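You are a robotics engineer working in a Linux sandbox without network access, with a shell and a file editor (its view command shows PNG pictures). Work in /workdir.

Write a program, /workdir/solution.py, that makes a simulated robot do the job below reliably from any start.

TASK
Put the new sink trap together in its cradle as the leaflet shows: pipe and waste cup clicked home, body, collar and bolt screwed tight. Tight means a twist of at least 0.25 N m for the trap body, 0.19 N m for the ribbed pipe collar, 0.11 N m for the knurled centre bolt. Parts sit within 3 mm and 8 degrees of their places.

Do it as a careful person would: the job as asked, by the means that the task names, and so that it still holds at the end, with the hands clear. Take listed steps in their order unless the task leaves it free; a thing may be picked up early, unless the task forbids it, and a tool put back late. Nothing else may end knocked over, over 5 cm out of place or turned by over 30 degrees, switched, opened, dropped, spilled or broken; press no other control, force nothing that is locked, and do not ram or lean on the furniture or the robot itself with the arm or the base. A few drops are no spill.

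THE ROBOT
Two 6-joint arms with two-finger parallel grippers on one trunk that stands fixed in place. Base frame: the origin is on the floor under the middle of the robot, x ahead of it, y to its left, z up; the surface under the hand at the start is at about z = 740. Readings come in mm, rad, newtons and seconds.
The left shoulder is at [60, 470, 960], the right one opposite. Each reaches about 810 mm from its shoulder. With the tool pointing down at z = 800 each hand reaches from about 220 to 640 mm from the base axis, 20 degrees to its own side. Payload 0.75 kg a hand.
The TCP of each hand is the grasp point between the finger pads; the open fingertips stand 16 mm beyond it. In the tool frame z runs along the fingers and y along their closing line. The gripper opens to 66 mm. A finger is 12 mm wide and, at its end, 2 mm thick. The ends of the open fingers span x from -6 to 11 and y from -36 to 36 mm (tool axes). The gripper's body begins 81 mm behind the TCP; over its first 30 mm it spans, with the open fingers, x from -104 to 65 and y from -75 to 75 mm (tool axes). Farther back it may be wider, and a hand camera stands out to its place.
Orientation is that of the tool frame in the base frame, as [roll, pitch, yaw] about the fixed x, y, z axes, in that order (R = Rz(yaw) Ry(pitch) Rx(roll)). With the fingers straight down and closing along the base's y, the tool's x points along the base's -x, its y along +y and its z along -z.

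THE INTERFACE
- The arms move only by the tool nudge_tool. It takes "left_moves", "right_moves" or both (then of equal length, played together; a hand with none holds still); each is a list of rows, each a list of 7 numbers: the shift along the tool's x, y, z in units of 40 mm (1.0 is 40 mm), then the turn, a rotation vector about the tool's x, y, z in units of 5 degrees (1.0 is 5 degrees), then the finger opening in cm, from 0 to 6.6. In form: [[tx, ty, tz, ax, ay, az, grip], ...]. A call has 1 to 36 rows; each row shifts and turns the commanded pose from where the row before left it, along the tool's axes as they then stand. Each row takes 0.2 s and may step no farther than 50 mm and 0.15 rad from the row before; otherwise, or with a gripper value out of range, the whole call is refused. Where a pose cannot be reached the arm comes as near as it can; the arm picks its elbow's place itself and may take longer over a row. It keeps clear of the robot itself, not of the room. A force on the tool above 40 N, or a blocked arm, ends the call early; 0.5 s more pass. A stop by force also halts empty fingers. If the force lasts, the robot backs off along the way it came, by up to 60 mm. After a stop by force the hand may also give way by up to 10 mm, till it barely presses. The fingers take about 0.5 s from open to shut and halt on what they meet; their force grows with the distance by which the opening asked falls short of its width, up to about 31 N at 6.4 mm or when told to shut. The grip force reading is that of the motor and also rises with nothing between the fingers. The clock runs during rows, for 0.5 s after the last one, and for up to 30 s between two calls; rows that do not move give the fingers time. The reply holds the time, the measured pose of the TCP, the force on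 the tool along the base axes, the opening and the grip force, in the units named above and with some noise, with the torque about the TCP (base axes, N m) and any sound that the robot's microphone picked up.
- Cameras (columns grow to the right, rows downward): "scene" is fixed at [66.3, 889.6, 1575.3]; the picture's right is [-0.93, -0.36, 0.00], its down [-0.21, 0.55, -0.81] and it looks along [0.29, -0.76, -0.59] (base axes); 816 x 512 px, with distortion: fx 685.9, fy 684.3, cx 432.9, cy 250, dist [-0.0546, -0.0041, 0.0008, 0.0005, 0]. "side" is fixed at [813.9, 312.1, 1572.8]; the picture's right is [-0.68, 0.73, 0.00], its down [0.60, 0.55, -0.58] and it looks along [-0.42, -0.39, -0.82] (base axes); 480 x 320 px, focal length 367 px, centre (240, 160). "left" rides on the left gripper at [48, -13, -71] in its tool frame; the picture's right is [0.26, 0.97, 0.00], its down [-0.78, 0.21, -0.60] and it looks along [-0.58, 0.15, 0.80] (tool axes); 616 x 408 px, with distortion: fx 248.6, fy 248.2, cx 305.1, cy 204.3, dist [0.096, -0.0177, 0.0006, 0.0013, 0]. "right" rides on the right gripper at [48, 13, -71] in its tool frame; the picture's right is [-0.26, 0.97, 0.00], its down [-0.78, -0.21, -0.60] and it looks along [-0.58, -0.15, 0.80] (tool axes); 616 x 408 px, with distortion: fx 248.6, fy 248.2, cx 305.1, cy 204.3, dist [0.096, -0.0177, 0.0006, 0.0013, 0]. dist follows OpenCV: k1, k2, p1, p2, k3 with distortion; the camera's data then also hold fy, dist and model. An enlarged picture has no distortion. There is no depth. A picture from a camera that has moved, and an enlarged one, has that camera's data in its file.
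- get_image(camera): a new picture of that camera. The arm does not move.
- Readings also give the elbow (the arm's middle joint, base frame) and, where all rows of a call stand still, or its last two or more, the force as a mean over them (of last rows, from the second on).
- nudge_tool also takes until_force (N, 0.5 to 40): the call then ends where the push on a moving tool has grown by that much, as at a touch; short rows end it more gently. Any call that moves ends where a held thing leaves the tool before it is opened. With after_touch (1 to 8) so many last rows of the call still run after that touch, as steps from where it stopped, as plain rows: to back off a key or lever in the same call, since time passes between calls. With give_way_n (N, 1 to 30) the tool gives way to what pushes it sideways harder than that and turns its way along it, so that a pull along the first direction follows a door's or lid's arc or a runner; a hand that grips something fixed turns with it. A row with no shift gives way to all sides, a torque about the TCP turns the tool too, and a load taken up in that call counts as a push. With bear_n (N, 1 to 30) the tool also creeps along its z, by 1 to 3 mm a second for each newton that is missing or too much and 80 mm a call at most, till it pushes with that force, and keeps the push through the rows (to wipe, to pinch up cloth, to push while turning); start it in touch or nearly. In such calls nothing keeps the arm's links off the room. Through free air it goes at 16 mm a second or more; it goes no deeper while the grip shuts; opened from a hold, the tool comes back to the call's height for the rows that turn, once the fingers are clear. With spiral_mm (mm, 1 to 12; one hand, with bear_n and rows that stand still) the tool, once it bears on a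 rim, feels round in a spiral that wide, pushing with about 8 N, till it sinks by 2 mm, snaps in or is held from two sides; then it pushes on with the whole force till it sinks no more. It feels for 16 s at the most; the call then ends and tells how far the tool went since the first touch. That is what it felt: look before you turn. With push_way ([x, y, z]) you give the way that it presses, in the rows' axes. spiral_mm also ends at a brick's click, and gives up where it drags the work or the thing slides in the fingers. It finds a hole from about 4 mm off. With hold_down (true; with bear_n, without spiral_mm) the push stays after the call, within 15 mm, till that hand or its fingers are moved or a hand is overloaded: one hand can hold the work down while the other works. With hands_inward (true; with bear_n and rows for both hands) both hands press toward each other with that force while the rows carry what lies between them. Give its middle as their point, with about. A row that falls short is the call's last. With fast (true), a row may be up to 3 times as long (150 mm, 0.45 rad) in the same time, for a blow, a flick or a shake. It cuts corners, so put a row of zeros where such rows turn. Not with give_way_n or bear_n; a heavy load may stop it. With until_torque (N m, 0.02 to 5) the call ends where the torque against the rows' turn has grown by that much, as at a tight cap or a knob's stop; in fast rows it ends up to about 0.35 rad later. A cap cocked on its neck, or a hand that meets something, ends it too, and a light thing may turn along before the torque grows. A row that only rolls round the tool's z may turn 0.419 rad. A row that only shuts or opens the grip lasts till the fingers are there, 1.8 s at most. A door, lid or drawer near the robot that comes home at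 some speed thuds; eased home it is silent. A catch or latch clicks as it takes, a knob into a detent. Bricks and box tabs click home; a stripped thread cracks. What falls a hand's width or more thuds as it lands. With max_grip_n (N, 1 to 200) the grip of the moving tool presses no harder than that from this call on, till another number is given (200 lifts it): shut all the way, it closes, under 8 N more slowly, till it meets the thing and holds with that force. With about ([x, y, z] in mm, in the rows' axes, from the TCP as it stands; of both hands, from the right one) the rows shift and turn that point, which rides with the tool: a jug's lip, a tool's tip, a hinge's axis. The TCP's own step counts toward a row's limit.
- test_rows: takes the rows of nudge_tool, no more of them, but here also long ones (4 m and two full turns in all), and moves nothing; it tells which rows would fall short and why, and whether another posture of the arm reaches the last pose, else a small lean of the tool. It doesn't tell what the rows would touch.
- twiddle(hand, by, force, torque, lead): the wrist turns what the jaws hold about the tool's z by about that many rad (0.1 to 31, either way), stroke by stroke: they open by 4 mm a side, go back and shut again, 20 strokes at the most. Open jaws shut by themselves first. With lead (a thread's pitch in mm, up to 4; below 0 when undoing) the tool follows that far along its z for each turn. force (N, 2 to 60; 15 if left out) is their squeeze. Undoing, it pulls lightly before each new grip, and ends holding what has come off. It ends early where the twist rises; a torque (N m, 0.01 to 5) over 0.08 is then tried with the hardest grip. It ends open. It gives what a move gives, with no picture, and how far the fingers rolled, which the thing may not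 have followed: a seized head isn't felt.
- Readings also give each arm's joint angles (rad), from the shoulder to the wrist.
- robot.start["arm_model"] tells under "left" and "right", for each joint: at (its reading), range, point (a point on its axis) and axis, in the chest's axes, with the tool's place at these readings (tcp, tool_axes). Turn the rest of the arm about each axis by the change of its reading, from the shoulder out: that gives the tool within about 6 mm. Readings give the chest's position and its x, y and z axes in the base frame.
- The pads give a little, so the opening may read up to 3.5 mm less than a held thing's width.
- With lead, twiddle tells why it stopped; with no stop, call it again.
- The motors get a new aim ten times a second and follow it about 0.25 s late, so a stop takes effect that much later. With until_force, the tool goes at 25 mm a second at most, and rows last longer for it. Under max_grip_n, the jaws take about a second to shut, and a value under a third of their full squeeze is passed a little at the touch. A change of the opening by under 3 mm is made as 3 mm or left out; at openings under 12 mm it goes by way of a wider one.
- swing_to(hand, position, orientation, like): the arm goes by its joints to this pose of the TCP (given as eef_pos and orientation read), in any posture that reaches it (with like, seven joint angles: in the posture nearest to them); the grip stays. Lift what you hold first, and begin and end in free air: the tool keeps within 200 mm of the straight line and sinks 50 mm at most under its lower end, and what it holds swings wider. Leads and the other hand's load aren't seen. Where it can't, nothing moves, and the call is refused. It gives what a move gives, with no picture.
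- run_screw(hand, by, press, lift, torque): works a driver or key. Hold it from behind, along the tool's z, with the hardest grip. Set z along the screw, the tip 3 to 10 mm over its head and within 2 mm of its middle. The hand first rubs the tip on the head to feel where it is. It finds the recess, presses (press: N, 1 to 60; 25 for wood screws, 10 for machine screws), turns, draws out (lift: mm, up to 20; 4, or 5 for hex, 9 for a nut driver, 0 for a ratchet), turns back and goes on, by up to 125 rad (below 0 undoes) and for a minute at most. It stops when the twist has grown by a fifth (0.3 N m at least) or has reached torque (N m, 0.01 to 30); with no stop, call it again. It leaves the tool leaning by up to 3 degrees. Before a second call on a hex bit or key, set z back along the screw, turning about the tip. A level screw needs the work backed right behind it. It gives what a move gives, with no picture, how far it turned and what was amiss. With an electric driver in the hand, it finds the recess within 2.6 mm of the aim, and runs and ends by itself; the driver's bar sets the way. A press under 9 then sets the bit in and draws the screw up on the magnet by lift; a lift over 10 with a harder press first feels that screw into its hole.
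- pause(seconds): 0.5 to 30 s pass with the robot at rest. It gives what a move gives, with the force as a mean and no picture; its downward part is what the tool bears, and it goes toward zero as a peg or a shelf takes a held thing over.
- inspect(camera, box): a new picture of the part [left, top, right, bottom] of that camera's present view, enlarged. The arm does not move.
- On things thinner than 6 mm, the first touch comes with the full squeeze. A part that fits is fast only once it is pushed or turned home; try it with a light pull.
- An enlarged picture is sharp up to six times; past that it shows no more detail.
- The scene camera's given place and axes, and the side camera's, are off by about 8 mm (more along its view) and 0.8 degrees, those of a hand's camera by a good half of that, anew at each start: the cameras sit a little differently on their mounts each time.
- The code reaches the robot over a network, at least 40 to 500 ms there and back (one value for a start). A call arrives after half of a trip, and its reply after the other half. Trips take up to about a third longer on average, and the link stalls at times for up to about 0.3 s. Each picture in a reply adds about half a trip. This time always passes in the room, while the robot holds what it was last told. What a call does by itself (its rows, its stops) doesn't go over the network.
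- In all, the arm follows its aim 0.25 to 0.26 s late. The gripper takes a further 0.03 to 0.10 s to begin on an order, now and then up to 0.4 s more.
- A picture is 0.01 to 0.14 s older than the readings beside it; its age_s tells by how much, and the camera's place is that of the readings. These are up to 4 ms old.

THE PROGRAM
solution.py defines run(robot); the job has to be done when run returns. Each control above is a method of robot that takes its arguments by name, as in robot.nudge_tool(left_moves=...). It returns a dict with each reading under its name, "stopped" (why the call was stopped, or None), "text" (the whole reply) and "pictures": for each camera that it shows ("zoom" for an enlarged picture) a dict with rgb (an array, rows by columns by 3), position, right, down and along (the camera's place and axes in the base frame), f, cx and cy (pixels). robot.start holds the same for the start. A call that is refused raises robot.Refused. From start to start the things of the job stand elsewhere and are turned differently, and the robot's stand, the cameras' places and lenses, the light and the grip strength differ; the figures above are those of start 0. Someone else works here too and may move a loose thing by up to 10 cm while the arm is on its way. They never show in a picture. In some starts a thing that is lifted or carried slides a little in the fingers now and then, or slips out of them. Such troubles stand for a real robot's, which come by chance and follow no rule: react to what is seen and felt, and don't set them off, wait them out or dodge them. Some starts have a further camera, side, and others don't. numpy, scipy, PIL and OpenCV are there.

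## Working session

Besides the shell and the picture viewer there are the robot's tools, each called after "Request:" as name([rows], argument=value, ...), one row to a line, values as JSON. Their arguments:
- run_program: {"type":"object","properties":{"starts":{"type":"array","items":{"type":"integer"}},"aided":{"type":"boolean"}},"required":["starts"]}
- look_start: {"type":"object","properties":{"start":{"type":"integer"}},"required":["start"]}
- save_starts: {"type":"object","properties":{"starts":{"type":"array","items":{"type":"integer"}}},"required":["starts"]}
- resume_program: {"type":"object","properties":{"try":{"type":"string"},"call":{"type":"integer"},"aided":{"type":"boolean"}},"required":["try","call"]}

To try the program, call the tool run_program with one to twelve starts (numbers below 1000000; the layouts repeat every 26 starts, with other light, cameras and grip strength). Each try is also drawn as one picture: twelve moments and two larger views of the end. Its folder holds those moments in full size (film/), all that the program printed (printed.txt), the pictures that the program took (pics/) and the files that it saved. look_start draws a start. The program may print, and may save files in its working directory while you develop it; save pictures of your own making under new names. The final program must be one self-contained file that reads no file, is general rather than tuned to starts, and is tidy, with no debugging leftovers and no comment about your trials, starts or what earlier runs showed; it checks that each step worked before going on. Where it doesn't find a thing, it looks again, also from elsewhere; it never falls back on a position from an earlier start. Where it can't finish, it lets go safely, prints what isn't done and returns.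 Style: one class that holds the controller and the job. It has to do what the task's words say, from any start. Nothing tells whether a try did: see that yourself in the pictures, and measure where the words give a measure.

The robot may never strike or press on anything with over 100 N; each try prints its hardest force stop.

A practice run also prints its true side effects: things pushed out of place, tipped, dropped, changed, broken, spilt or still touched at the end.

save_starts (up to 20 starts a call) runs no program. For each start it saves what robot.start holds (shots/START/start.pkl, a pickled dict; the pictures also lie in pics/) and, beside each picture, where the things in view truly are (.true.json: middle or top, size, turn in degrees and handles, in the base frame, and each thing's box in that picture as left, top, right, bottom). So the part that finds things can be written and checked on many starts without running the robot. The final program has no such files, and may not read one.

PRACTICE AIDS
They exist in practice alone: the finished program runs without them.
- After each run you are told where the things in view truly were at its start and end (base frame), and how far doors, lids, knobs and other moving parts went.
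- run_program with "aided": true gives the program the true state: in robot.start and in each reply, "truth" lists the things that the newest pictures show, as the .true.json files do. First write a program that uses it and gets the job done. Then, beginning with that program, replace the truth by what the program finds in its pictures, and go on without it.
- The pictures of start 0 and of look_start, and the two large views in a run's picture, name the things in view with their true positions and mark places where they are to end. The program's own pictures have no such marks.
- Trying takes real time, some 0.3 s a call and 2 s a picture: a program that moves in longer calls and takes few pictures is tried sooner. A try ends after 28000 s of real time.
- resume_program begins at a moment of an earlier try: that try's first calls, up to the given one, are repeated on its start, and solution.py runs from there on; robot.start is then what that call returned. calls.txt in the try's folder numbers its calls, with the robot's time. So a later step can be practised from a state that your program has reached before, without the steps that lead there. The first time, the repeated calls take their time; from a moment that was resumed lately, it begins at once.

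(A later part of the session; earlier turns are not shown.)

```bash
cd /workdir; cat src/a_geom.py src/d_parts.py src/e_arm.py
```

```text
import itertools
from types import SimpleNamespace as Record

import cv2
import numpy as np
from scipy.spatial.transform import Rotation

DEG = np.pi / 180
X, Y, Z = np.eye(3)
SQUARE = np.array([(1, 1, 0), (-1, 1, 0), (-1, -1, 0), (1, -1, 0)])


# ---------------------------------------------------------------- poses (4 x 4 matrices, or arrays of them)

def turn(vector):
    """Rotation matrix of a rotation vector."""
    vector = np.asarray(vector, float)
    return Rotation.from_rotvec(vector.reshape(-1, 3)).as_matrix().reshape(vector.shape + (3,))


def turn_vector(matrix):
    return Rotation.from_matrix(matrix[:3, :3]).as_rotvec()


def pose(place=(0, 0, 0), axes=np.eye(3)):
    place = np.asarray(place, float)
    result = np.zeros(np.broadcast_shapes(place.shape[:-1], axes.shape[:-2]) + (4, 4))
    result[..., :3, :3], result[..., :3, 3], result[..., 3, 3] = axes, place, 1
    return result


def spun(axis, angles):
    """Poses that turn about an axis through the origin."""
    return pose(axes=turn(np.multiply.outer(angles, axis)))


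def inverse(a):
    return np.linalg.inv(a)


def carry(a, points):
    return np.asarray(points, float) @ a[:3, :3].T + a[:3, 3]


def shifted(a, by):
    return pose(a[..., :3, 3] + by, a[..., :3, :3])


def turned(a, vector, about):
    return pose(about, turn(vector)) @ shifted(a, -about)


def norm(v):
    return np.sqrt((np.asarray(v) ** 2).sum(-1))


def unit(v):
    return v / np.maximum(norm(v), 1e-9)[..., None]


def wrap(angle):
    return (angle + np.pi) % (2 * np.pi) - np.pi


def swing(a, b):
    """The shortest turn that takes the direction a to the direction b."""
    axis = np.cross(a, b)
    if norm(axis) < 1e-9 and a @ b < 0:
        return np.pi * unit(np.cross(a, X if abs(a[0]) < 0.7 else Y))
    return unit(axis) * np.arctan2(norm(axis), a @ b)


def heading(v):
    return np.arctan2(v[..., 1], v[..., 0])


def lean(a):
    """The angle between a pose's z axis and the vertical."""
    return np.arccos(np.clip(a[..., 2, 2], -1, 1))


def difference(a, b):
    """The shift and the turn that lead from the pose a to the pose b."""
    return np.r_[b[:3, 3] - a[:3, 3], turn_vector(b[:3, :3] @ a[:3, :3].T)]


def straight(a, b, step):
    """Poses on the straight way from a to b, a step (mm) or a quarter of as many degrees apart."""
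    change = difference(a, b)
    count = int(max(norm(change[:3]), norm(change[3:]) / DEG * 4) / step) + 1
    share = np.arange(1, count + 1)[:, None] / count
    return pose(a[:3, 3] + share * change[:3], turn(share * change[3:]) @ a[:3, :3])


def leverage(frame, about):
    """The shift and turn at a point that come of a small shift and turn of a frame along its own axes."""
    axes = frame[:3, :3]
    return np.block([[axes, np.cross(axes.T, about - frame[:3, 3]).T], [np.zeros((3, 3)), axes]])


# ---------------------------------------------------------------- the things, in mm, each from its foot

TABLE_Z, BOARD_Z = 740.0, 750.0


def ring(outer, inner, height, colour):
    return [lathe([(inner, 0), (outer, 0), (outer, height), (inner, height)], colour)]


def block(low, high, colour, **options):
    plan = [(low[0], low[1]), (high[0], low[1]), (high[0], high[1]), (low[0], high[1])]
    return prism([(*p, low[2]) for p in plan], [(*p, high[2]) for p in plan], colour, **options)


def fingers(gap):
    """Both fingers at an opening, in the tool's frame."""
    def section(side, z, x0, x1, y0, y1):
        return [(x, side * (gap / 2 + y), z) for x, y in ((x0, y0), (x1, y0), (x1, y1), (x0, y1))]
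    return [prism(section(side, -26, -16.2, 16.8, 4.0, 19.4), section(side, 16, -1.9, 8.05, 0.2, 2.0), BLACK,
                  skip=('bottom',)) for side in (1, -1)]


BOWL = [lathe([(0, 0), (29, 0), (29, 40, 'c'), (24.5, 40), (24.5, 45, 'x'), (24.3, 55), (23.6, 56, 'c'),
               (21.4, 56, 'c'), (21.4, 37), (26, 36), (26, 3), (0, 3)], WHITE)]
SHAPES = {
    'seal': ring(29.5, 25.4, 3.5, RED),
    'body': [lathe([(25, 0), (29.5, 0), (29.5, 16, 'c'), (28, 16), (28, 54.3), (20.4, 63), (20.4, 69, 'x'),
                    (20.2, 79), (19.8, 80, 'c'), (16.4, 80, 'c'), (16.4, 60.4), (25, 53)], WHITE),
             lathe([(17.1, 20), (17.1, 44, 'x'), (17.4, 57.4), (17, 58.6, 'c'), (14.4, 58.6, 'c'), (14.4, 20)], WHITE,
                   pose((0, 0, 37.3), turn(90 * DEG * Y)))],
    'pipe': [lathe([(13.4, 0), (14.7, 0), (16, 1.3), (16, 93.7), (14.7, 95), (13.4, 95, 'c')], STEEL)],
    'washer': ring(20, 16.5, 6.5, BLUE),
    'collar': [lathe([(21, 0), (25.5, 0), (25.5, 21), (24.9, 22.3), (23.6, 22.8), (16.4, 22.8, 'c'), (16.4, 19.7),
                      (21, 19.7)], WHITE)],
    'cup': [lathe([(16.4, 0), (20.5, 0), (20.5, 24.6), (29, 30, 'c'), (29, 44, 'c'), (24.5, 44), (24.5, 47, 'c'),
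                   (21.9, 47, 'c'), (21.9, 20), (8, 20), (8, 34, 'c'), (3.5, 34, 'c'), (3.5, 20), (0, 20), (0, 18),
                   (16.4, 18)], WHITE)],
    'gasket': ring(29.5, 25.1, 4.5, BLACK),
    'flange': [lathe([(3.9, 0), (19.6, 0), (21.2, 2, 'c'), (21.2, 12), (30, 12, 'c'), (30, 13.6, 'c'), (20.9, 14.4, 'c'),
                      (19, 2), (3.9, 2, 'c')], CHROME)],
    'bolt': [lathe([(0, 0), (2.1, 0), (2.9, 1), (2.9, 13), (9, 13), (9, 37.8), (7.8, 40, 'c'), (0, 40)], BRASS)],
    'stopper': [lathe([(9.5, 0), (14.2, 0), (14.2, 12), (27, 12), (27, 18.4, 'c'), (20, 21.6), (0, 22), (0, 12),
                       (9.5, 12)], CHROME)],
}

# The parts in the leaflet's order. Each is gripped at a height, across a width, so far along the fingers. Above the
# board, its foot meets the trap at 'entry', is let go at 'drop', comes to rest at 'rest' and ends at 'seat'.
# 'twist' is the torque (N m) that makes a thread tight, and 'clear' the rating at which a find is beyond doubt.
PARTS = {name: Record(**dict(zip('height width depth entry drop rest seat pitch twist clear'.split(), row))) for name, row in {
    'seal': (0, 4.1, 16, 56, 56, 40, 40, 0, 0, 0.62),
    'body': (71, 40.8, 6, 56, 53, 53, 43.7, 3, 0.25, 0.62),
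    'pipe': (80, 32, 4, 124, 111, 75.5, 74, 0, 0, 0.64),
    'washer': (3, 3.5, 16, 169, 167, 124, 124, 0, 0, 0.62),
    'collar': (13, 51, 8, 169, 140, 121.4, 112.4, 3, 0.19, 0.66),
    'cup': (37, 58, 7, 169, 157, 152.5, 151.2, 0, 0, 0.66),
    'gasket': (1, 4.4, 16, 198, 197.5, 195.2, 195.2, 0, 0, 0.62),
    'flange': (12.8, 60, 10, 198.2, 192, 187.7, 187.7, 0, 0, 0.7),
    'bolt': (33, 18, 9, 189.7, 183.5, 182.6, 176.7, 1, 0.11, 0.62),
    'stopper': (15.2, 54, 9, 216.7, 208, 204.7, 204.7, 0, 0, 0.74),
}.items()}
BY_THE_WALL, CLICKED, REVERSIBLE = ('seal', 'washer', 'gasket'), ('pipe', 'cup'), ('seal', 'pipe', 'washer', 'gasket')
# The opening of the fingers with which a part that hangs on the way to its seat is pushed down.
TAMPING = {'seal': 50.5, 'washer': 33.5, 'gasket': 66, 'flange': 48, 'stopper': 30}
# The soft washer is narrower along the fingers' closing line while it is held.
SQUASHED = np.diag((1, 0.855, 1, 1))
# The spout has to end in line with the bowl's ribs; the body's thread takes it this far round.
SPOUT, BODY_TURN = -90 * DEG, -1088 * DEG
# The wrist's own friction shows in the torque reading, and threads are turned somewhat tighter than they need to be.
IDLE_TORQUE, SURPLUS = 0.07, 0.05
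SEARCH_ORDER = ('seal', 'washer', 'body', 'cup', 'pipe', 'collar', 'bolt', 'gasket', 'flange', 'stopper')
TILTS = np.r_[-130:0:10, 0:70:5, 70:140:10] * DEG
AZIMUTHS = np.arange(0, 360, 7.5) * DEG


def parts_before(name):
    return list(PARTS)[:list(PARTS).index(name)]


# The board's frame has its origin under the cradle's middle and its long side along y.
BOARD_LOW, BOARD_HIGH = np.array([-210, -360, -10]), np.array([120, 360, 0])
BOARD = [block(BOARD_LOW, BOARD_HIGH, TEAL, skip=('side',), hides=False)]
RAILS = {'seal': (-125, 140, 34, 14), 'washer': (10, 160, 24, 9), 'gasket': (-130, -175, 34, 14)}
RAIL_HEIGHT = 9.0
FITTINGS = ring(46, 30, 20, TEAL) + placed(ring(9, 3.5, 10, TEAL), pose((-5, -160, 0))) + [
    block((x - length, y + side * apart - 2, 0), (x + length, y + side * apart + 2, RAIL_HEIGHT), TEAL, hides=False)
    for x, y, length, apart in RAILS.values() for side in (1, -1)]
# The table, and the room behind the board that is kept free for the leaflet.
SURROUNDINGS = [block((-260, -900, -60), (600, 900, -10), WHITE, hides=False),
                prism([(140, -500, -10), (600, -500, -10), (600, 500, -10), (140, 500, -10)],
                      [(260, -500, 280), (600, -500, 280), (600, 500, 280), (260, 500, 280)], WHITE, hides=False)]


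# ---------------------------------------------------------------- the arms

HANDS = ('left', 'right')
OTHER = {'left': 'right', 'right': 'left'}
SHOULDERS = {'left': pose((60, 470, 960)), 'right': pose((60, -470, 960))}
JOINT_SIGNS = {'left': np.array([-1, 1, 1, -1, 1, -1]), 'right': np.ones(6)}
JOINTS = (((0, 0, 0), Z), ((0, 0, 0), Y), ((60, 0, 300), Y), ((0, 0, 300), Z), ((0, 0, 0), Y), ((0, 0, 0), Z))
UPPER_ARM, CRANK, FOREARM, WRIST = np.hypot(60, 300), np.arctan2(60, 300), 300.0, 199.8
# The limits keep the elbow from stretching out and the wrist from straightening, where the arm loses its way.
LOWEST = np.array([-2.2, -1.6, CRANK + 0.27, -2.95, 0.17, -2.95])
HIGHEST = np.array([2.2, 1.2, 2.9, 2.95, 2.1, 2.95])
STIFFNESS = np.array([43, 265, 227, 10.4, 37, 10.4])  # N m / rad
OPEN = 66.0
# What speaks against setting a part down on its way, and from where on a plan counts as hard.
DETOUR, HARD = 3.0, 11.0


def links(q):
    """The frames of the six joints and of the tool, from the shoulder."""
    frames = [np.eye(4)]
    for (offset, axis), angles in zip(JOINTS, np.moveaxis(q, -1, 0)):
        frames.append(frames[-1] @ pose(offset) @ spun(axis, angles))
    return frames[1:] + [frames[-1] @ pose(WRIST * Z)]


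def postures(tools):
    """The joint angles for poses of the tool given from the shoulder. What is too far gets a stretched elbow."""
    wrist = tools[..., :3, 3] - WRIST * tools[..., :3, 2]
    span = np.minimum(norm(wrist), UPPER_ARM + FOREARM)
    slope = np.arctan2(norm(wrist[..., :2]), wrist[..., 2])
    upper, lower = (np.arccos(np.clip((a * a + span * span - b * b) / (2 * a * span), -1, 1))
                    for a, b in ((UPPER_ARM, FOREARM), (FOREARM, UPPER_ARM)))
    rest = spun(Y, -slope - lower) @ spun(Z, -heading(wrist)) @ tools
    return np.stack([heading(wrist), slope - upper - CRANK, upper + lower + CRANK, heading(rest[..., :3, 2]),
                     lean(rest), np.arctan2(rest[..., 2, 1], -rest[..., 2, 0])], -1)


def leeway(q):
    """How far the joint nearest to its limit is from it."""
    return np.minimum(q - LOWEST, HIGHEST - q).min(-1)


def slack(q, sides):
    """How far a joint's aim lies from its angle: the sag under the arm's weight, and the friction that the joint
    has to overcome toward the side (-1 to 1) to which it is moving."""
    frames = links(q)
    elbow, wrist, tool = (norm(frames[i][..., :2, 3]) * np.sign(np.cos(heading(frames[i][..., :3, 3]) - q[..., 0]))
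                          for i in (2, 4, 6))
    load = (7.6 * elbow + 8.3 * wrist + 3.75 * tool) / 1000
    sag, friction = np.zeros_like(q), np.ones_like(q) * (2.7, 8.0, 6.5, 2.5, 2.7, 2.5)
    sag[..., 1], sag[..., 2] = -5.5 - 2.85 * load, -6
    friction[..., 1] += 1.6 * load
    return (sag + friction * sides) / 1000


def tool_axes(azimuth, tilt):
    """The tool pointing down, tilted toward an azimuth, with its camera on the lower side."""
    return spun(Z, azimuth) @ spun(Y, np.pi - np.asarray(tilt))


PARKED = {hand: pose((280, side * 400, 1030)) @ tool_axes(0, 0.1) for hand, side in zip(HANDS, (1, -1))}


def hand_balls(hand, gap):
    """Balls (x, y, z, radius) that cover the hand, in the tool's frame; the fingers come first."""
    balls = []
    for z, radius in ((15, 1), (10, 1.6), (3, 2.6), (-6, 3.8), (-18, 5.5), (-32, 8), (-50, 10), (-68, 10)):
        back = 16 - max(z, -50)
        for x, side in itertools.product((-2.5 - 0.34 * back + radius, 8.5 + 0.3 * back - radius), (1, -1)):
            balls.append((x, side * (gap / 2 + 0.06 * back + radius), z, radius))
    side = -1 if hand == 'left' else 1
    balls += [(0, y, z, 21) for y in np.linspace(-58, 58, 6) for z in (-93, -109)]
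    balls += [(53, 14 * side, -79, 15), (33, 10 * side, -95, 12), (0, 0, -125, 31), (0, 0, -165, 35), (0, 0, -200, 38),
              (-50, 0, -125, 22), (-82, 0, -120, 33)]
    return np.array(balls)


def hand_solids(hand, gap):
    """What of the hand can get in a camera's way, in the tool's frame."""
    def section(side, z, x0, x1, y0, y1):
        return [(x, side * (gap / 2 + y), z) for x, y in ((x0, y0), (x1, y0), (x1, y1), (x0, y1))]
    solids = [prism(section(side, -75, -34, 32, 6, 38), section(side, 16.5, -2.4, 8.6, 0, 2.4), BLACK) for side in (1, -1)]
    return solids + [block((-20, -78, -105), (20, 78, -75), BLACK), block((-32, -32, -230), (32, 32, -105), BLACK),
                     block((-115, -25, -155), (-32, 25, -90), BLACK), block((20, -28, -105), (68, 28, -76), BLACK)]


UPPER_ARM_SOLID, FOREARM_SOLID = [block((-35, -35, -30), (70, 35, 340), BLACK)], [block((-35, -35, -30), (35, 35, 320), BLACK)]


def outer_points(solids):
    """Points round the outer corners of lathes."""
    circle = np.linspace(0, 2 * np.pi, 10, endpoint=False)
    points = []
    for solid in solids:
        outer = (solid.normals[:, 0] > 0.3) & (norm(solid.sides) > 1.3)
        heights = {(r, z) for start, side in zip(solid.corners[outer], solid.sides[outer])
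                   for r, z in start + np.linspace(0, 1, int(norm(side) / 30) + 2)[:, None] * side}
        points += [carry(solid.at, np.c_[r * np.cos(circle), r * np.sin(circle), z + 0 * circle]) for r, z in heights]
    return np.concatenate(points)


def clearance(balls, solids, far=60.0):
    """How far each ball (x, y, z, radius) is from the nearest solid; far at the most."""
    flat = balls.reshape(-1, 4)
    result = np.full(len(flat), far)
    for solid in solids:
        near = norm(flat[:, :3] - carry(solid.at, solid.middle)) - flat[:, 3] < solid.radius + result
        points = carry(inverse(solid.at), flat[near, :3])
        if solid.planes is not None:
            away = (points @ solid.normals.T - solid.planes).max(1)
        else:
            offsets = np.c_[norm(points[:, :2]), points[:, 2]][:, None] - solid.corners
            share = np.clip((offsets * solid.sides).sum(-1) / (solid.sides ** 2).sum(-1), 0, 1)
            below = offsets[..., 1] < 0
            leftward = offsets[..., 1] * solid.sides[:, 0] > offsets[..., 0] * solid.sides[:, 1]
            inside = ((below != np.roll(below, -1, 1)) & (leftward != below)).sum(1) % 2
            away = norm(offsets - share[..., None] * solid.sides).min(1) * (1 - 2 * inside)
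        result[near] = np.minimum(result[near], away - flat[near, 3])
    return result.reshape(balls.shape[:-1])


def balls_at(poses, balls):
    """Balls given in a frame, at each of its poses."""
    places = balls[:, :3] @ np.swapaxes(poses[..., :3, :3], -1, -2) + poses[..., None, :3, 3]
    return np.concatenate([places, np.broadcast_to(balls[:, 3:], places.shape[:-1] + (1,))], -1)
```

```bash
cd /workdir; cat src/f_control.py
```

```text
# ---------------------------------------------------------------- the controller and the job

class Setback(Exception):
    """A step didn't go as it should."""


class TrapFitter:
    """Puts the trap together. One Kalman filter holds where the parts and cameras are and how each arm's true pose
    differs from its readings; every picture feeds it. The parts that are in their places make up the 'trap'."""

    def __init__(self, robot):
        self.robot, self.reply = robot, robot.start
        self.cameras = [name for name in robot.start['pictures'] if name not in HANDS]
        self.gains = {name: white_balance(picture) for name, picture in robot.start['pictures'].items()}
        self.first_views = {name: make_view(picture, self.gains[name]) for name, picture in robot.start['pictures'].items()}
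        self.arms = {hand: Record(q=None, aim=None, sides=np.zeros(6), offsets=np.zeros(6), opening=OPEN, gap=OPEN,
                                  held=None) for hand in HANDS}
        self.solids = dict(SHAPES, board=BOARD, trap=BOWL)
        names = [(hand, piece) for hand in HANDS for piece in ('base', 'joints', 'tip')] + self.cameras + list(self.solids)
        self.slots = {name: slice(6 * i, 6 * i + 6) for i, name in enumerate(names)}
        self.doubt = np.zeros((6 * len(names), 6 * len(names)))
        self.frames, self.done, self.clicked, self.fast = {}, [], False, False
        self.take_in(robot.start)
        for hand, arm in self.arms.items():
            arm.aim = arm.q + slack(arm.q, 0)
            arm.given_mount = inverse(self.read_pose(hand)) @ self.first_views[hand].given
            arm.mount = self.true_mount(self.first_views[hand], arm)
            self.assume((hand, 'base'), SHOULDERS[hand], freedom((3, 3, 4), 0.5, 0.5))
            self.assume((hand, 'joints'), np.eye(4), np.diag((1, 0.7, 0.7, 2.6, 2.2, 2.6)) * DEG)
            self.assume((hand, 'tip'), np.eye(4), freedom(0.7, 0.5, 0.3))
        for camera in self.cameras:
            self.assume(camera, self.first_views[camera].given, freedom((8, 8, 15), 0.9, 0.9))
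        for camera, view in self.first_views.items():
            self.label(view, camera)

    # -------- readings

    def read_pose(self, hand):
        axes = Rotation.from_euler('xyz', self.reply[hand + '_orientation']).as_matrix()
        return pose(self.reply[hand + '_eef_pos'], axes)

    def take_in(self, reply):
        """Keep a reply's readings. The joint angles are coarse, so the tool's pose sharpens them."""
        self.reply = reply
        self.clicked |= 'snap' in reply.get('text', '')
        for hand, arm in self.arms.items():
            q = np.delete(reply[hand + '_joint angles'], 2) * JOINT_SIGNS[hand]
            tool = SHOULDERS[hand] @ links(q)[6]
            weight = np.repeat((1 / 0.1, 1 / 0.0015), 3)
            slopes = self.joint_leverage(SHOULDERS[hand], q, tool[:3, 3]) * weight[:, None]
            miss = difference(tool, self.read_pose(hand)) * weight
            q = q + np.linalg.solve(slopes.T @ slopes + np.eye(6) / 0.001 ** 2, slopes.T @ miss)
            if arm.q is not None:
                tip = self.slots[hand, 'tip']
                self.doubt[tip, tip] += freedom(0.3, 0.06, 0.06) ** 2 * min(1, norm(q - arm.q) / 0.5)
            arm.q, arm.gap = q, reply[hand + '_finger_gap']

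    # -------- what is known of the arms and the things

    @staticmethod
    def true_mount(view, arm):
        """Where a hand's camera truly sits, from how it sees the open fingers."""
        view.pose = arm.given_mount
        found = fit(fingers(arm.gap), np.eye(4), [view], freedom(4.5, 0.35, 0.35))
        return inverse(found.pose) @ arm.given_mount

    @staticmethod
    def joint_leverage(base, q, about):
        return np.array([leverage(base @ frame, about)[:, 3:] @ axis for frame, (_, axis) in zip(links(q), JOINTS)]).T

    def assume(self, name, frame, loose):
        """Start afresh on something's pose, with so much freedom along its own axes."""
        slot = self.slots[name]
        self.frames[name] = frame
        self.doubt[slot], self.doubt[:, slot] = 0, 0
        self.doubt[slot, slot] = loose @ loose.T

    def tool(self, hand, q=None):
        """The tool's true pose, now or at other joint readings."""
        arm = self.arms[hand]
        return self.frames[hand, 'base'] @ links((arm.q if q is None else q) + arm.offsets)[6] @ self.frames[hand, 'tip']

    def posture(self, hand, tools):
        """The joint readings at which the tool truly has these poses."""
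        from_shoulder = inverse(self.frames[hand, 'base']) @ tools @ inverse(self.frames[hand, 'tip'])
        return postures(from_shoulder) - self.arms[hand].offsets

    def holder(self, name):
        return next((hand for hand, arm in self.arms.items() if arm.held == name), None)

    def where(self, name):
        hand = self.holder(name)
        return self.tool(hand) @ self.frames[name] if hand else self.frames[name]

    def things(self, but=()):
        """The trap and the other parts whose places are known."""
        return [name for name in self.solids if name in self.frames and name not in ('board', *but)]

    def corners(self, name):
        return carry(self.where(name), outer_points(self.solids[name]))

    def loosen(self, name, shift, tilt, spin=0.0):
        """Allow for a thing having moved by about so many mm and degrees."""
        slot = self.slots[name]
        self.doubt[slot, slot] += freedom(shift, tilt, spin) ** 2

    def loosen_board(self, shift):
        """Allow for the board having slid by about so many mm, with all that lies on it."""
        slopes = np.zeros((len(self.doubt), 6))
        for name in ['board'] + self.things():
            if not self.holder(name):
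                slopes[self.slots[name]] = inverse(leverage(self.frames[name], self.frames['board'][:3, 3]))
        slopes = slopes @ freedom((shift, shift, 0), 0, 0.15 * shift)
        self.doubt += slopes @ slopes.T

    def arm_slopes(self, hand, q, about):
        """How a point fixed to the hand depends on the filter's unknowns."""
        slopes, base = np.zeros((6, len(self.doubt))), self.frames[hand, 'base']
        slopes[:, self.slots[hand, 'base']] = leverage(base, about)
        slopes[:, self.slots[hand, 'joints']] = self.joint_leverage(base, q + self.arms[hand].offsets, about)
        slopes[:, self.slots[hand, 'tip']] = leverage(self.tool(hand, q), about)
        return slopes

    def slopes(self, name, view, about):
        """How a thing's pose as a view sees it depends on the filter's unknowns."""
        slopes = np.zeros((6, len(self.doubt)))
        if view.camera in HANDS:
            slopes -= self.arm_slopes(view.camera, view.q[view.camera], about)
        else:
            slopes[:, self.slots[view.camera]] -= leverage(self.frames[view.camera], about)
        slopes[:, self.slots[name]] += leverage(self.seen_at(name, view), about)
        hand = self.holder(name)
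        if hand:
            slopes += self.arm_slopes(hand, view.q[hand], about)
        return slopes

    def seen_at(self, name, view):
        hand = self.holder(name)
        return self.tool(hand, view.q[hand]) @ self.frames[name] if hand else self.frames[name]

    def amend(self, change):
        for name, slot in self.slots.items():
            if name[1:] == ('joints',):
                self.arms[name[0]].offsets += change[slot]
            elif name in self.frames:
                self.frames[name] = self.frames[name] @ pose(change[slot][:3], turn(change[slot][3:]))

    # -------- looking

    def label(self, view, camera):
        """Note with a view how the arms stood when it was taken."""
        view.camera = camera
        view.q = {hand: arm.q for hand, arm in self.arms.items()}
        view.gaps = {hand: arm.gap for hand, arm in self.arms.items()}
        if camera in HANDS:
            tool = inverse(SHOULDERS[camera]) @ view.given @ inverse(self.arms[camera].given_mount)
            view.q[camera] = postures(tool)
        return self.orient(view)

    def orient(self, view):
        """Give a view its camera's pose as best known now."""
        camera = view.camera
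        view.pose = self.tool(camera, view.q[camera]) @ self.arms[camera].mount if camera in HANDS else self.frames[camera]
        return view

    def look(self, camera, points=None, border=10):
        """A new picture; with points, enlarged to what lies within a border (mm) round them."""
        whole = Record(**vars(self.first_views[camera]))
        whole.q = {hand: arm.q for hand, arm in self.arms.items()}
        self.orient(whole)
        box = None
        if points is not None and in_picture(whole, points).any():
            pixels = project(whole, points[(points - whole.pose[:3, 3]) @ whole.pose[:3, 2] > 10])
            margin = border / pixel_size(whole, points.mean(0))
            low, high = np.maximum(pixels.min(0) - margin, 0), np.minimum(pixels.max(0) + margin, whole.size)
            half = whole.size * np.clip(((high - low) / whole.size).max(), 1 / 6, 1) / 2
            middle = np.clip((low + high) / 2, half, whole.size - half)
            if half[0] < 0.42 * whole.size[0]:
                box = [int(value) for value in (*(middle - half), *(middle + half))]
        reply = self.robot.inspect(camera=camera, box=box) if box else self.robot.get_image(camera=camera)
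        return self.label(make_view(reply['pictures']['zoom' if box else camera], self.gains[camera]), camera)

    def arm_solids(self, hand, q, gap):
        """An arm in a posture: the fingers, the rest of the hand, the upper arm and the forearm."""
        frames = [self.frames[hand, 'base'] @ frame for frame in links(q + self.arms[hand].offsets)]
        return placed(hand_solids(hand, gap), self.tool(hand, q)) + placed(UPPER_ARM_SOLID, frames[1]) \
            + placed(FOREARM_SOLID, frames[2])

    def in_the_way(self, view, name):
        """What can hide a thing in a view."""
        solids = placed(FITTINGS, self.frames['board'])
        for hand in HANDS:
            solids += self.arm_solids(hand, view.q[hand], view.gaps[hand])[:2 if hand == view.camera else None]
        for other in self.things(but=[name]):
            solids += placed(self.solids[other], self.seen_at(other, view))
        return solids

    def compare(self, view, name):
        """Fit a thing to a view within what the filter allows."""
        solids, at, others = self.solids[name], self.seen_at(name, self.orient(view)), self.in_the_way(view, name)
        points = outline(placed(solids, at), view, 8, others).points
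        about = points.mean(0) if len(points) else at[:3, 3]
        slopes = self.slopes(name, view, about)
        depth = np.r_[0.003 * (about - view.pose[:3, 3]), 0, 0, 0]
        floor = freedom(0.06 + 0.3 * pixel_size(view, about), *[0.06 if name == 'board' else 0.25] * 2) ** 2
        prior = slopes @ self.doubt @ slopes.T + floor + np.outer(depth, depth)
        found = fit(solids, at, [view], np.linalg.cholesky(prior), carry(inverse(at), about), others)
        found.prior, found.gain = prior, self.doubt @ slopes.T @ np.linalg.inv(prior)
        return found

    def see(self, view, name, least=0.45):
        """Whether a view shows a thing about where it is believed to be; if so, the filter learns from that."""
        found = self.compare(view, name)
        if found.score < least or found.count < 25 or found.strain > 40:
            return False
        self.amend(found.gain @ found.change)
        self.doubt -= found.gain @ (found.prior - found.spread) @ found.gain.T
        self.doubt = (self.doubt + self.doubt.T) / 2
        return True

    # -------- moving

    def play(self, hand, aims, **options):
        """Send the motors through these aims. True if nothing stopped them."""
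        arm = self.arms[hand]
        stations = [links(arm.aim)[6]]
        for goal in links(aims)[6]:
            change = difference(stations[-1], goal)
            count = int(max(norm(change[:3]) / 45, norm(change[3:]) / 0.14)) + 1
            stations += [moved(stations[-1], change * k / count, stations[-1][:3, 3]) for k in range(1, count + 1)]
        steps = inverse(np.array(stations[:-1])) @ np.array(stations[1:])
        rows = [[*(step[:3, 3] / 40), *(turn_vector(step) / (5 * DEG)), arm.opening / 10] for step in steps]
        for chunk in np.array_split(np.array(rows), -(-len(rows) // 36)):
            self.take_in(self.robot.nudge_tool(**{hand + '_moves': chunk.tolist()}, **options))
            if self.reply['stopped']:
                arm.aim, arm.sides = arm.q + slack(arm.q, 0), np.zeros(6)
                return False
        arm.aim = aims[-1]
        return True

    def follow(self, hand, path, rest=1, relax=False, **options):
        """Lead the joints through free air along a path, with their sag and friction made up for. Relaxed, they
        then stay where they are; otherwise they go on precisely, but creep."""
        arm = self.arms[hand]
        path = np.concatenate([path] + [path[-1:]] * (rest + 2 * relax))
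        sides = []
        for step in np.diff(path, axis=0, prepend=[arm.q]):
            arm.sides = np.clip(arm.sides + step / 0.0005, -1, 1)
            sides.append(arm.sides)
        if relax:
            arm.sides = sides[-1] = np.zeros(6)
        if not self.play(hand, path + slack(path, np.array(sides)), **options):
            return False
        arm.aim = arm.q + slack(arm.q, arm.sides)
        return np.abs(arm.q - path[-1]).max() < 0.1

    def bear(self, hand, tools, presses, **options):
        """Lead the tool through poses while it presses straight down with so many newtons at each."""
        arm, aims, last = self.arms[hand], [], self.arms[hand].q
        for q, press in zip(self.posture(hand, tools), presses + np.zeros(len(tools))):
            grip = carry(self.tool(hand, q), (3, 0, 8))
            lever = self.joint_leverage(self.frames[hand, 'base'], q + arm.offsets, grip)[2] / 1000
            arm.sides, last = np.clip(arm.sides + (q - last) / 0.002, -1, 1), q
            aims.append(q + slack(q, arm.sides) - press * lever / STIFFNESS)
        return self.play(hand, np.array(aims), **options)

    def glide(self, hand, goal, step=10.0, **options):
        """Go straight to a pose, by so many mm a row."""
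        path = self.posture(hand, straight(self.tool(hand), goal, step))
        if leeway(path).min() < -0.12:
            raise Setback('a pose is out of reach')
        return self.follow(hand, path, **options)

    def steer(self, hand, shift):
        """Shift the tool by a little. The joints' friction is made up for by degrees, so that nothing overshoots."""
        arm = self.arms[hand]
        step = self.posture(hand, shifted(self.tool(hand), shift)) - arm.q
        before, arm.sides = arm.sides, np.clip(arm.sides + step / 0.0015, -1, 1)
        if not self.play(hand, (arm.aim + step + slack(arm.q, arm.sides) - slack(arm.q, before))[None]):
            raise Setback('the hand was held up')

    def settle(self, hand, goal, within=1.2):
        """Close in on a pose till the tool is there within so many mm; whether it came that near, or nearly."""
        for _ in range(9):
            miss = goal[:3, 3] - self.tool(hand)[:3, 3]
            if norm(miss) < within:
                break
            self.steer(hand, 0.7 * miss / max(1, norm(miss) / 3))
        return norm(goal[:3, 3] - self.tool(hand)[:3, 3]) < 2 * within

    def lower(self, hand, point, goal, gate):
        """Bring a point that rides with the tool down to a goal in short steps, pressing lightly at the most. It waits
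        to be lined up before it passes the gate, a height above the goal. Returns by how much it fell short."""
        pressed, miss = 0.0, carry(self.tool(hand), point) - goal
        for count in range(30):
            lined_up = norm(miss[:2]) < 0.45 + 0.02 * count or miss[2] < gate - 1
            if pressed > 7 or (lined_up and abs(miss[2]) < 0.6) or (gate > 0 and miss[2] < 0):
                break
            if miss[2] > gate + 2 or not lined_up:
                down = np.clip(0.6 * (miss[2] - gate - min(gate + 0.3, 1.2)), -0.8 * (gate == 0), 3)
            else:
                down = min(miss[2] * 0.8, 1.5 if miss[2] > gate - 3 else 4)
            self.steer(hand, np.r_[-0.65 * miss[:2] / max(1, norm(miss[:2]) / 2), -down])
            height, miss = miss[2], carry(self.tool(hand), point) - goal
            pressed = max(0.0, pressed + down - (height - miss[2]))
        return miss[2]

    def set_fingers(self, hand, opening, force=200):
        arm = self.arms[hand]
        arm.opening = float(np.clip(opening, 0, OPEN))
        self.play(hand, arm.aim[None], max_grip_n=force)

    # -------- keeping clear

    def obstacles(self, but=()):
        solids = placed(BOARD + FITTINGS + SURROUNDINGS, self.frames['board'])
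        for name in self.things(but):
            if not self.holder(name):
                solids += placed(self.solids[name], self.frames[name])
        return solids

    def arm_balls(self, hand, q, gap=None, load=True):
        """Balls that cover the hand, what it holds and the forearm, at each of some postures."""
        arm = self.arms[hand]
        balls = hand_balls(hand, arm.gap if gap is None else gap)
        if arm.held and load:
            points = carry(self.frames[arm.held], outer_points(SHAPES[arm.held]))
            balls = np.r_[balls, np.c_[points, np.ones(len(points))]]
        forearm = self.frames[hand, 'base'] @ links(q + arm.offsets)[2]
        return np.concatenate([balls_at(self.tool(hand, q), balls),
                               balls_at(forearm, np.array([(0, 0, z, 36) for z in range(0, 300, 55)]))], -2)

    def room(self, hand, q):
        """How far each of the arm's balls is from the things, and lastly the arm from the other, at some postures."""
        balls = self.arm_balls(hand, q)
        other = self.arm_balls(OTHER[hand], self.arms[OTHER[hand]].q)
        large, other = balls[:, balls[0, :, 3] > 3, None], other[other[:, 3] > 3]
        apart = norm(large[..., :3] - other[:, :3]) - large[..., 3] - other[:, 3] - 25
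        return np.c_[clearance(balls, self.obstacles()), apart.min((-1, -2))]

    def awkwardness(self, hand, tools, gap, solids, least):
        """What speaks against each of some poses of the tool; infinite where it is out of reach or hits a solid."""
        q = self.posture(hand, tools)
        costs = np.full(q.shape[:-1], np.inf)
        within = leeway(q) > 0
        if within.any():
            q = q[within]
            balls = self.arm_balls(hand, q, gap, load=False)
            gaps = clearance(balls, solids, 26.0) - 0.2 * balls[..., 3] - least
            strain = np.maximum(0.45 - np.minimum(q - LOWEST, HIGHEST - q), 0)
            costs[within] = np.where(gaps.min(1) > 0, 0, np.inf) + 0.05 * (np.exp(-gaps / 4) * (4 + balls[..., 3])).sum(1) \
                + 8 * (strain ** 2).sum(1) + 0.04 * q[:, 3] ** 2 + 0.04 * q[:, 5] ** 2
        return costs

    def way_to(self, hand, goal):
        """The shortest of some ways to a pose that keeps well clear of everything, or else the clearest, and how clear
        it is: 0 is well clear, and -1 only just."""
        start, end = self.arms[hand].q, self.posture(hand, goal)
        ends = self.room(hand, np.array([start, end]))
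        ends[1, -1] = max(ends[1, -1], 15)

        def raised(q, up, back):
            tool = self.tool(hand, q)
            inward = unit((SHOULDERS[hand][:3, 3] - tool[:3, 3]) * (1, 1, 0))
            return np.clip(self.posture(hand, shifted(tool, up * Z + back * inward)), LOWEST, HIGHEST)

        def route(corners):
            path = []
            for a, b in zip(corners, corners[1:]):
                tools = links(np.linspace(a, b, 12))[6][:, :3, 3]
                count = int(max(norm(np.diff(tools, axis=0)).sum() / 26, np.abs(b - a).max() / 0.1)) + 1
                path.append(np.linspace(a, b, count + 1)[1:])
            return np.concatenate(path)

        lifts = ((0, 0), (50, 0), (100, 0), (170, 20), (250, 50), (60, 100), (160, 150), (280, 180))
        routes = sorted((route([start] + [raised(q, *lift) for q, lift in zip((start, end), pair) if any(lift)] + [end])
                         for pair in itertools.product(lifts, lifts)), key=len)
        best, best_path = -np.inf, None
        for path in routes:
            places = self.tool(hand, np.r_[[start], path])[:, :3, 3]
            wanted = np.minimum(30, np.minimum(ends[0] + 0.2 * norm(places[1:] - places[0])[:, None],
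                                               ends[1] + 0.2 * norm(places[1:] - places[-1])[:, None]))
            spare = ((self.room(hand, path) - wanted) / (4 + 0.45 * np.maximum(wanted, 0))).min()
            if spare > best:
                best, best_path = spare, path
            if best > -0.1:
                break
        return best_path, best

    def reach(self, hand, goal, make_way=True, **options):
        """Go to a pose if there is a clear way to it; the other arm may have to make way."""
        path, spare = self.way_to(hand, goal)
        other = OTHER[hand]
        if make_way and spare < -0.1 and norm(self.tool(other)[:3, 3] - PARKED[other][:3, 3]) > 20:
            self.reach(other, PARKED[other], make_way=False, relax=True)
            path, spare = self.way_to(hand, goal)
        if spare > -1 and not self.follow(hand, path, **options):
            raise Setback('the arm was held up on its way')
        return spare > -1

    def travel(self, hand, goal, **options):
        if not self.reach(hand, goal, **options):
            raise Setback('there is no free way for the arm')
```

```bash
cd /workdir; cat src/g_job.py src/h_plan.py
```

```text
    # -------- finding things

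    def face(self, hand, point, distance, steepness, solids=(), make_way=True):
        """Bring a hand's camera to where it sees a point clear of the fingers, from about so far and so steeply."""
        azimuths, steep, far = np.meshgrid(AZIMUTHS, steepness + np.arange(-20, 21, 10) * DEG, (1, 0.8, 1.25))
        axes = tool_axes(azimuths, np.pi / 2 - steep - (9 if steepness > 30 * DEG else 16) * DEG)
        sight = np.stack([np.cos(azimuths) * np.cos(steep), np.sin(azimuths) * np.cos(steep), -np.sin(steep)], -1)
        tools = shifted(axes, point - distance * far[..., None] * sight - (axes @ self.arms[hand].mount)[..., :3, 3])
        costs = self.awkwardness(hand, tools, OPEN, self.obstacles() + list(solids), least=8) + 10 * np.log(far) ** 2 \
            + 8 * (steep - steepness) ** 2 + wrap(azimuths - heading(point - SHOULDERS[hand][:3, 3])) ** 2
        self.arms[hand].opening = OPEN
        return any(self.reach(hand, tools.reshape(-1, 4, 4)[k], make_way, relax=True)
                   for k in np.argsort(costs, None)[:40:10] if np.isfinite(costs.flat[k]))

    def find_board(self):
        """Find the board by its colour, and from it and the bowl how the cameras truly stand."""
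        views = [self.first_views[camera] for camera in self.cameras]
        self.assume('board', teal_board(views), freedom((25, 25, 0), 0, 2))
        self.solids['board'] = BOARD + BOWL
        if not any([self.see(view, 'board', 0.5) for view in views + [self.first_views[hand] for hand in HANDS]]):
            raise Setback('the board is not in sight')

    def find_bowl(self, views):
        self.solids['board'] = BOARD
        self.assume('trap', self.frames['board'], freedom((1.5, 1.5, 0.1), 0.2))
        board, trap = self.slots['board'], self.slots['trap']
        self.doubt[trap] += self.doubt[board]
        self.doubt[:, trap] += self.doubt[:, board]
        if not any([self.see(view, 'trap') for view in views if in_picture(view, self.frames['trap'][:3, 3], 40)]):
            raise Setback('the bowl is not in its cradle')

    def view_of(self, place, reach, steepness=65 * DEG):
        """A picture of what lies within a reach (mm) of a place, by the nearer of the free hands that can."""
        for hand in sorted(HANDS, key=lambda hand: norm(place - SHOULDERS[hand][:3, 3])):
            if not self.arms[hand].held and self.face(hand, place, 160 + 2.2 * reach, steepness):
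                return [self.look(hand, place + SQUARE * reach, 15)]
        return []

    def overview(self, steepness):
        """Pictures that show the board and the table round it, piece by piece."""
        views = []
        for side in (1, -1):
            for x, y in ((-215, 110), (-70, 110), (75, 110), (75, 320), (-70, 320), (-215, 320)):
                for view in self.view_of(carry(self.frames['board'], (x, y * side, 20)), 110, steepness - 0.001 * x):
                    self.see(self.look(view.camera) if x == -70 else view, 'board')
                    views.append(view)
        return views

    def level_at(self, name, place):
        """The height of what a part would stand on at a place."""
        local = carry(inverse(self.frames['board']), place)[:2]
        if name in RAILS and norm(local - RAILS[name][:2]) < 12:
            return BOARD_Z + RAIL_HEIGHT
        return BOARD_Z if ((local > BOARD_LOW[:2]) & (local < BOARD_HIGH[:2])).all() else TABLE_Z

    def try_out(self, name, at, views):
        """Fit a part to the first view from a rough pose, standing level if that suits as well, and rate it in all."""
        spin = 10 * (name == 'body')
        if spin:
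            rated = [scan(SHAPES[name], view, at @ spun(Z, AZIMUTHS[::2]), 5) for view in views]
            at = rated[0][np.argmax(np.sum([[score for score, *_ in row] for row in rated if row], 0))][1]
        self.assume(name, at, freedom(4, 12, spin))
        found, loose = self.compare(views[0], name), freedom(1.5, 3, spin / 2)
        if lean(found.pose) < 35 * DEG:
            middle = carry(found.pose, SHAPES[name][0].middle)
            level = self.level_at(name, middle)
            foot = ground(views[0], project(views[0], middle), level + SHAPES[name][0].middle[2])[0]
            standing = freedom((2, 2, 0.1), 0.1, spin / 2)
            self.assume(name, pose((*foot[:2], level), turn(heading(found.pose[:3, 0]) * Z)), standing)
            upright = self.compare(views[0], name)
            if upright.score > found.score - 0.05:
                found, loose = upright, standing
        self.assume(name, found.pose, loose)
        fits = [found] + [self.compare(view, name) for view in views[1:]]
        counts = np.array([fit_.seen for fit_ in fits])
        score = counts @ [fit_.score for fit_ in fits] / max(counts.sum(), 0.8)
        if abs(self.corners(name)[:, 2].min() - BOARD_Z) > 18:
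            score = 0
        del self.frames[name]
        return Record(score=score, pose=found.pose, loose=loose, views=views)

    def make_out(self, name, views, spots):
        """The trial that suits the views best, of a part in any attitude at any free place near some spots."""
        self.frames.pop(name, None)
        solid, trials = SHAPES[name][0], [Record(score=0.0)]
        taken = [piece for other in self.things() for piece in placed(self.solids[other], self.where(other))]
        middles = [carry(piece.at, piece.middle) for piece in taken]

        def likeliest(finds, count):
            chosen = []
            for _, at, view in sorted(finds, key=lambda find: -find[0]):
                middle = carry(at, solid.middle)
                sight = np.c_[middle + np.outer((-15, 0, 15), unit(view.pose[:3, 3] - middle)), np.zeros(3)]
                if len(chosen) < count and clearance(sight, taken).min() > 9 and \
                        all(norm(middle - other) > 25 for other in middles) and \
                        all(norm(middle - other[0]) > 40 for other in chosen):
                    chosen.append((middle, at, view))
            return chosen

        def sure(middle, at, view):
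            further = [other for other in views if other is not view and in_picture(other, middle, 40)]
            further.sort(key=lambda other: unit(middle - other.pose[:3, 3]) @ unit(middle - view.pose[:3, 3]))
            trials.append(self.try_out(name, at, [view] + further[:2]))
            return trials[-1].score > PARTS[name].clear

        places = likeliest([find for view in views for find in scan(
            [solid], view, pose(spots[in_picture(self.orient(view), spots, -150)]), 45)], 7)
        if not any(sure(*place) for place in places[:3]):
            for tilts, (_, at, view) in itertools.product(((10, 40), (65, 105), (150, 180)), places):
                if any(sure(*place) for place in likeliest(
                        scan([solid], view, shifted(attitudes(solid, *tilts), at[:3, 3]), 20 + 0.3 * tilts[0]), 1)):
                    break
        return max(trials, key=lambda trial: trial.score)

    def recognise(self, name, views, spots):
        """Whether the views show a part near one of the spots; a doubtful find gets a closer look."""
        trial = self.make_out(name, views, spots)
        if 0.4 < trial.score < PARTS[name].clear:
            middle = carry(trial.pose, SHAPES[name][0].middle)
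            closer = [view for steepness in (65, 40) for view in self.view_of(middle, 55, steepness * DEG)]
            trial = self.make_out(name, closer, np.array([[*middle[:2], BOARD_Z]]))
        if trial.score < PARTS[name].clear - 0.14:
            return False
        if name in REVERSIBLE and lean(trial.pose) > 90 * DEG:
            trial.pose = trial.pose @ turned(np.eye(4), np.pi * X, SHAPES[name][0].middle)
        self.assume(name, trial.pose, trial.loose)
        for view in trial.views:
            self.see(view, name)
        return True

    def survey(self, names):
        """Search the whole table for some parts, from other angles if need be."""
        spots = np.stack(np.meshgrid(np.arange(-240, 160, 90), np.arange(-450, 451, 90), 0), -1).reshape(-1, 3)
        for steepness in (62, 48, 72):
            views = self.overview(steepness * DEG)
            if 'trap' not in self.frames:
                self.find_bowl(views)
            names = [name for name in names if not self.recognise(name, views, carry(self.frames['board'], spots))]
            if not names:
                return

    def find(self, name):
        """Search for a part round where it was last, then everywhere."""
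        if name in self.frames:
            place = np.r_[self.frames.pop(name)[:2, 3], BOARD_Z]
            spots = place + np.stack(np.meshgrid(*[(-90, 0, 90)] * 2, 0), -1).reshape(-1, 3)
            self.recognise(name, self.view_of(place, 130), spots)
        if name not in self.frames:
            self.survey([name])

    # -------- planning

    @staticmethod
    def grips(name):
        """Poses of the tool that hold a part, in its frame, by kind and azimuth, and what speaks against each kind."""
        part = PARTS[name]
        if name in BY_THE_WALL:
            radius = SHAPES[name][0].corners[:, 0].mean()
            kinds = [(pose((0, side * radius, part.height + rise)) @ tool_axes(0, tilt) @ pose((-8, 0, -part.depth)),
                      2 * rise + 2 * tilt ** 2)
                     for side in (1, -1) for rise in (0, 1.3) for tilt in TILTS[(TILTS >= 0) & (TILTS < 1)]]
        else:
            kinds = [(pose(part.height * Z) @ tool_axes(0, tilt) @ pose(offset), cost + 0.5 * tilt ** 2) for tilt in TILTS
                     for offset, cost in (((-3, 0, -part.depth), 0), ((-3 - 3 * np.sign(tilt), 0, -14.5), 3))]
        poses, costs = map(np.array, zip(*kinds))
        return spun(Z, AZIMUTHS) @ poses[:, None], costs[:, None]

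    @staticmethod
    def opening(name):
        return min(OPEN, PARTS[name].width + 14)

    @staticmethod
    def stand_off(tools, share=1.0):
        """Where the tool waits and looks before it closes in."""
        return shifted(tools, 45 * share * unit(Z - tools[..., :3, 2]))

    def on_axis(self, name, height):
        """A part's pose on the trap's axis, with its foot at a height; the body is turned as its thread begins."""
        trap = self.frames['trap']
        yaw = heading(self.frames['board'][:3, 0]) + (SPOUT - BODY_TURN) * (name == 'body')
        return pose(carry(trap, height * Z), turn(swing(Z, trap[:3, 2])) @ turn(yaw * Z))

    def trap_before(self, name):
        """The trap as it will stand when it is a part's turn."""
        solids = placed(BOWL, self.frames['trap'])
        for earlier in parts_before(name):
            solids += placed(SHAPES[earlier], self.on_axis(earlier, PARTS[earlier].seat))
        return solids

    def handling_costs(self, hand, name, at, grips, solids, rise=30, leniency=0):
        """What speaks against each of some grips for taking a part from a pose, or for leaving it there."""
        tools, own = at @ grips, placed(SHAPES[name], at)
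        costs = np.where(tools[..., 2, 2] < -0.25, 0.0, np.inf)
        for poses, gap, things, least, weight in ((tools, self.opening(name), solids + own, 0.5, 0.5),
                                                  (tools, PARTS[name].width, solids, -0.5, 0.3),
                                                  (shifted(tools, rise * Z), PARTS[name].width, solids, 0, 0.3),
                                                  (self.stand_off(tools), self.opening(name), solids + own, 2, 0.2)):
            left = np.isfinite(costs)
            costs[left] += weight * self.awkwardness(hand, poses[left], gap, things, least - leniency)
        return costs

    def fitting_costs(self, hand, name, grips, solids):
        part = PARTS[name]
        return 1.5 * self.handling_costs(hand, name, self.on_axis(name, part.drop + 1.5), grips, solids, part.entry - part.drop + 20)

    def stops(self, name):
        """Poses in which a part could be set down on the board, away from the other things."""
        board, now = self.frames['board'], self.where(name)
        local = np.stack(np.meshgrid(np.arange(-165, 70, 15), np.arange(-315, 316, 15), 0), -1).reshape(-1, 3)
        local = local[(local[:, 0] < -100) | (np.abs(local[:, 1]) > 170 + 0.7 * local[:, 0])]
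        places = carry(board, local)
        things = [solid for other in self.things(but=[name]) for solid in placed(self.solids[other], self.where(other))]
        spare = clearance(np.c_[places + 8 * Z, np.zeros(len(places))], things + placed(FITTINGS, board), 95.0)
        spots = []
        for k in np.argsort(0.04 * norm(local) - spare):
            if spare[k] > SHAPES[name][0].radius + 15 and all(norm(places[k] - spot) > 110 for spot in spots):
                spots.append(places[k])
        yaws = spun(Z, AZIMUTHS[::6])
        stops = [shifted(axes, spot) for spot in spots[:6] for axes in (yaws if name == 'body' else yaws[:1])]
        if lean(now) > (20 if self.holder(name) else 50) * DEG:
            middle = carry(now, SHAPES[name][0].middle)
            lying = shifted(now, -np.r_[middle[:2], self.corners(name)[:, 2].min()])
            stops += [shifted(axes @ lying, spot) for spot in spots[:4] for axes in yaws]
        return stops

    def plan(self, name, aside=False, ignored=(), ahead=False):
        """The best hand and grip to take a part with, now or ahead at its turn, and the pose in which to set it down
        first, if that is needed to get it to the trap or is asked for."""
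        grips, kinds = self.grips(name)
        later = self.obstacles(['trap', name, *ignored]) + self.trap_before(name)
        now = later if ahead else self.obstacles([name, *ignored])

        def either_way(costs):
            return costs if name == 'body' else costs.min(-1, keepdims=True)

        def carrying(first, second):
            return kinds + first + either_way(second)

        taking = np.array([self.handling_costs(hand, name, self.where(name), grips, now) for hand in HANDS])
        fitting = np.array([self.fitting_costs(hand, name, grips, self.trap_before(name) if aside else later) for hand in HANDS])
        options = [(carrying(taking, fitting) + (np.inf if aside else 0), None)]
        if options[0][0].min() > 2 * DETOUR and np.isfinite(taking).any():
            stops = self.stops(name)
            there = [np.array([self.handling_costs(hand, name, stop, grips, later) for hand in HANDS]) for stop in stops]
            onward = [carrying(costs, fitting).min() for costs in there]
            for stop, costs, direct in zip(stops, there, onward):
                indirect = [carrying(costs, other).min() + DETOUR + rest for other, rest in zip(there, onward)]
                options.append((carrying(taking, costs) + DETOUR + min(direct, *indirect), stop))
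        costs, stop = min(options, key=lambda option: option[0].min())
        side, *index = np.unravel_index(costs.argmin(), costs.shape)
        return Record(cost=costs.min(), hand=HANDS[side], grip=grips[tuple(index)], stop=stop)

    def sweep(self, name, solids):
        """The hand, and the grips in their order, with which a part on the trap's axis is best turned or pressed."""
        part, best = PARTS[name], (np.inf, None, None)
        grips = self.grips(name)[0][np.flatnonzero((TILTS >= 0) & (TILTS < 1.1)) * 2]
        for hand in HANDS:
            costs = self.handling_costs(hand, name, self.on_axis(None, part.seat), grips, solids, part.rest - part.seat)
            for count in range(4, 15) if part.pitch else (1,):
                worst = np.max([np.roll(costs, -k, 1) for k in range(count)], 0) - 3 * np.log(count)
                kind, first = np.unravel_index(worst.argmin(), worst.shape)
                if worst.min() < best[0]:
                    best = worst.min(), hand, grips[kind, (first + np.arange(count)[::-1]) % len(AZIMUTHS)]
        return best
```

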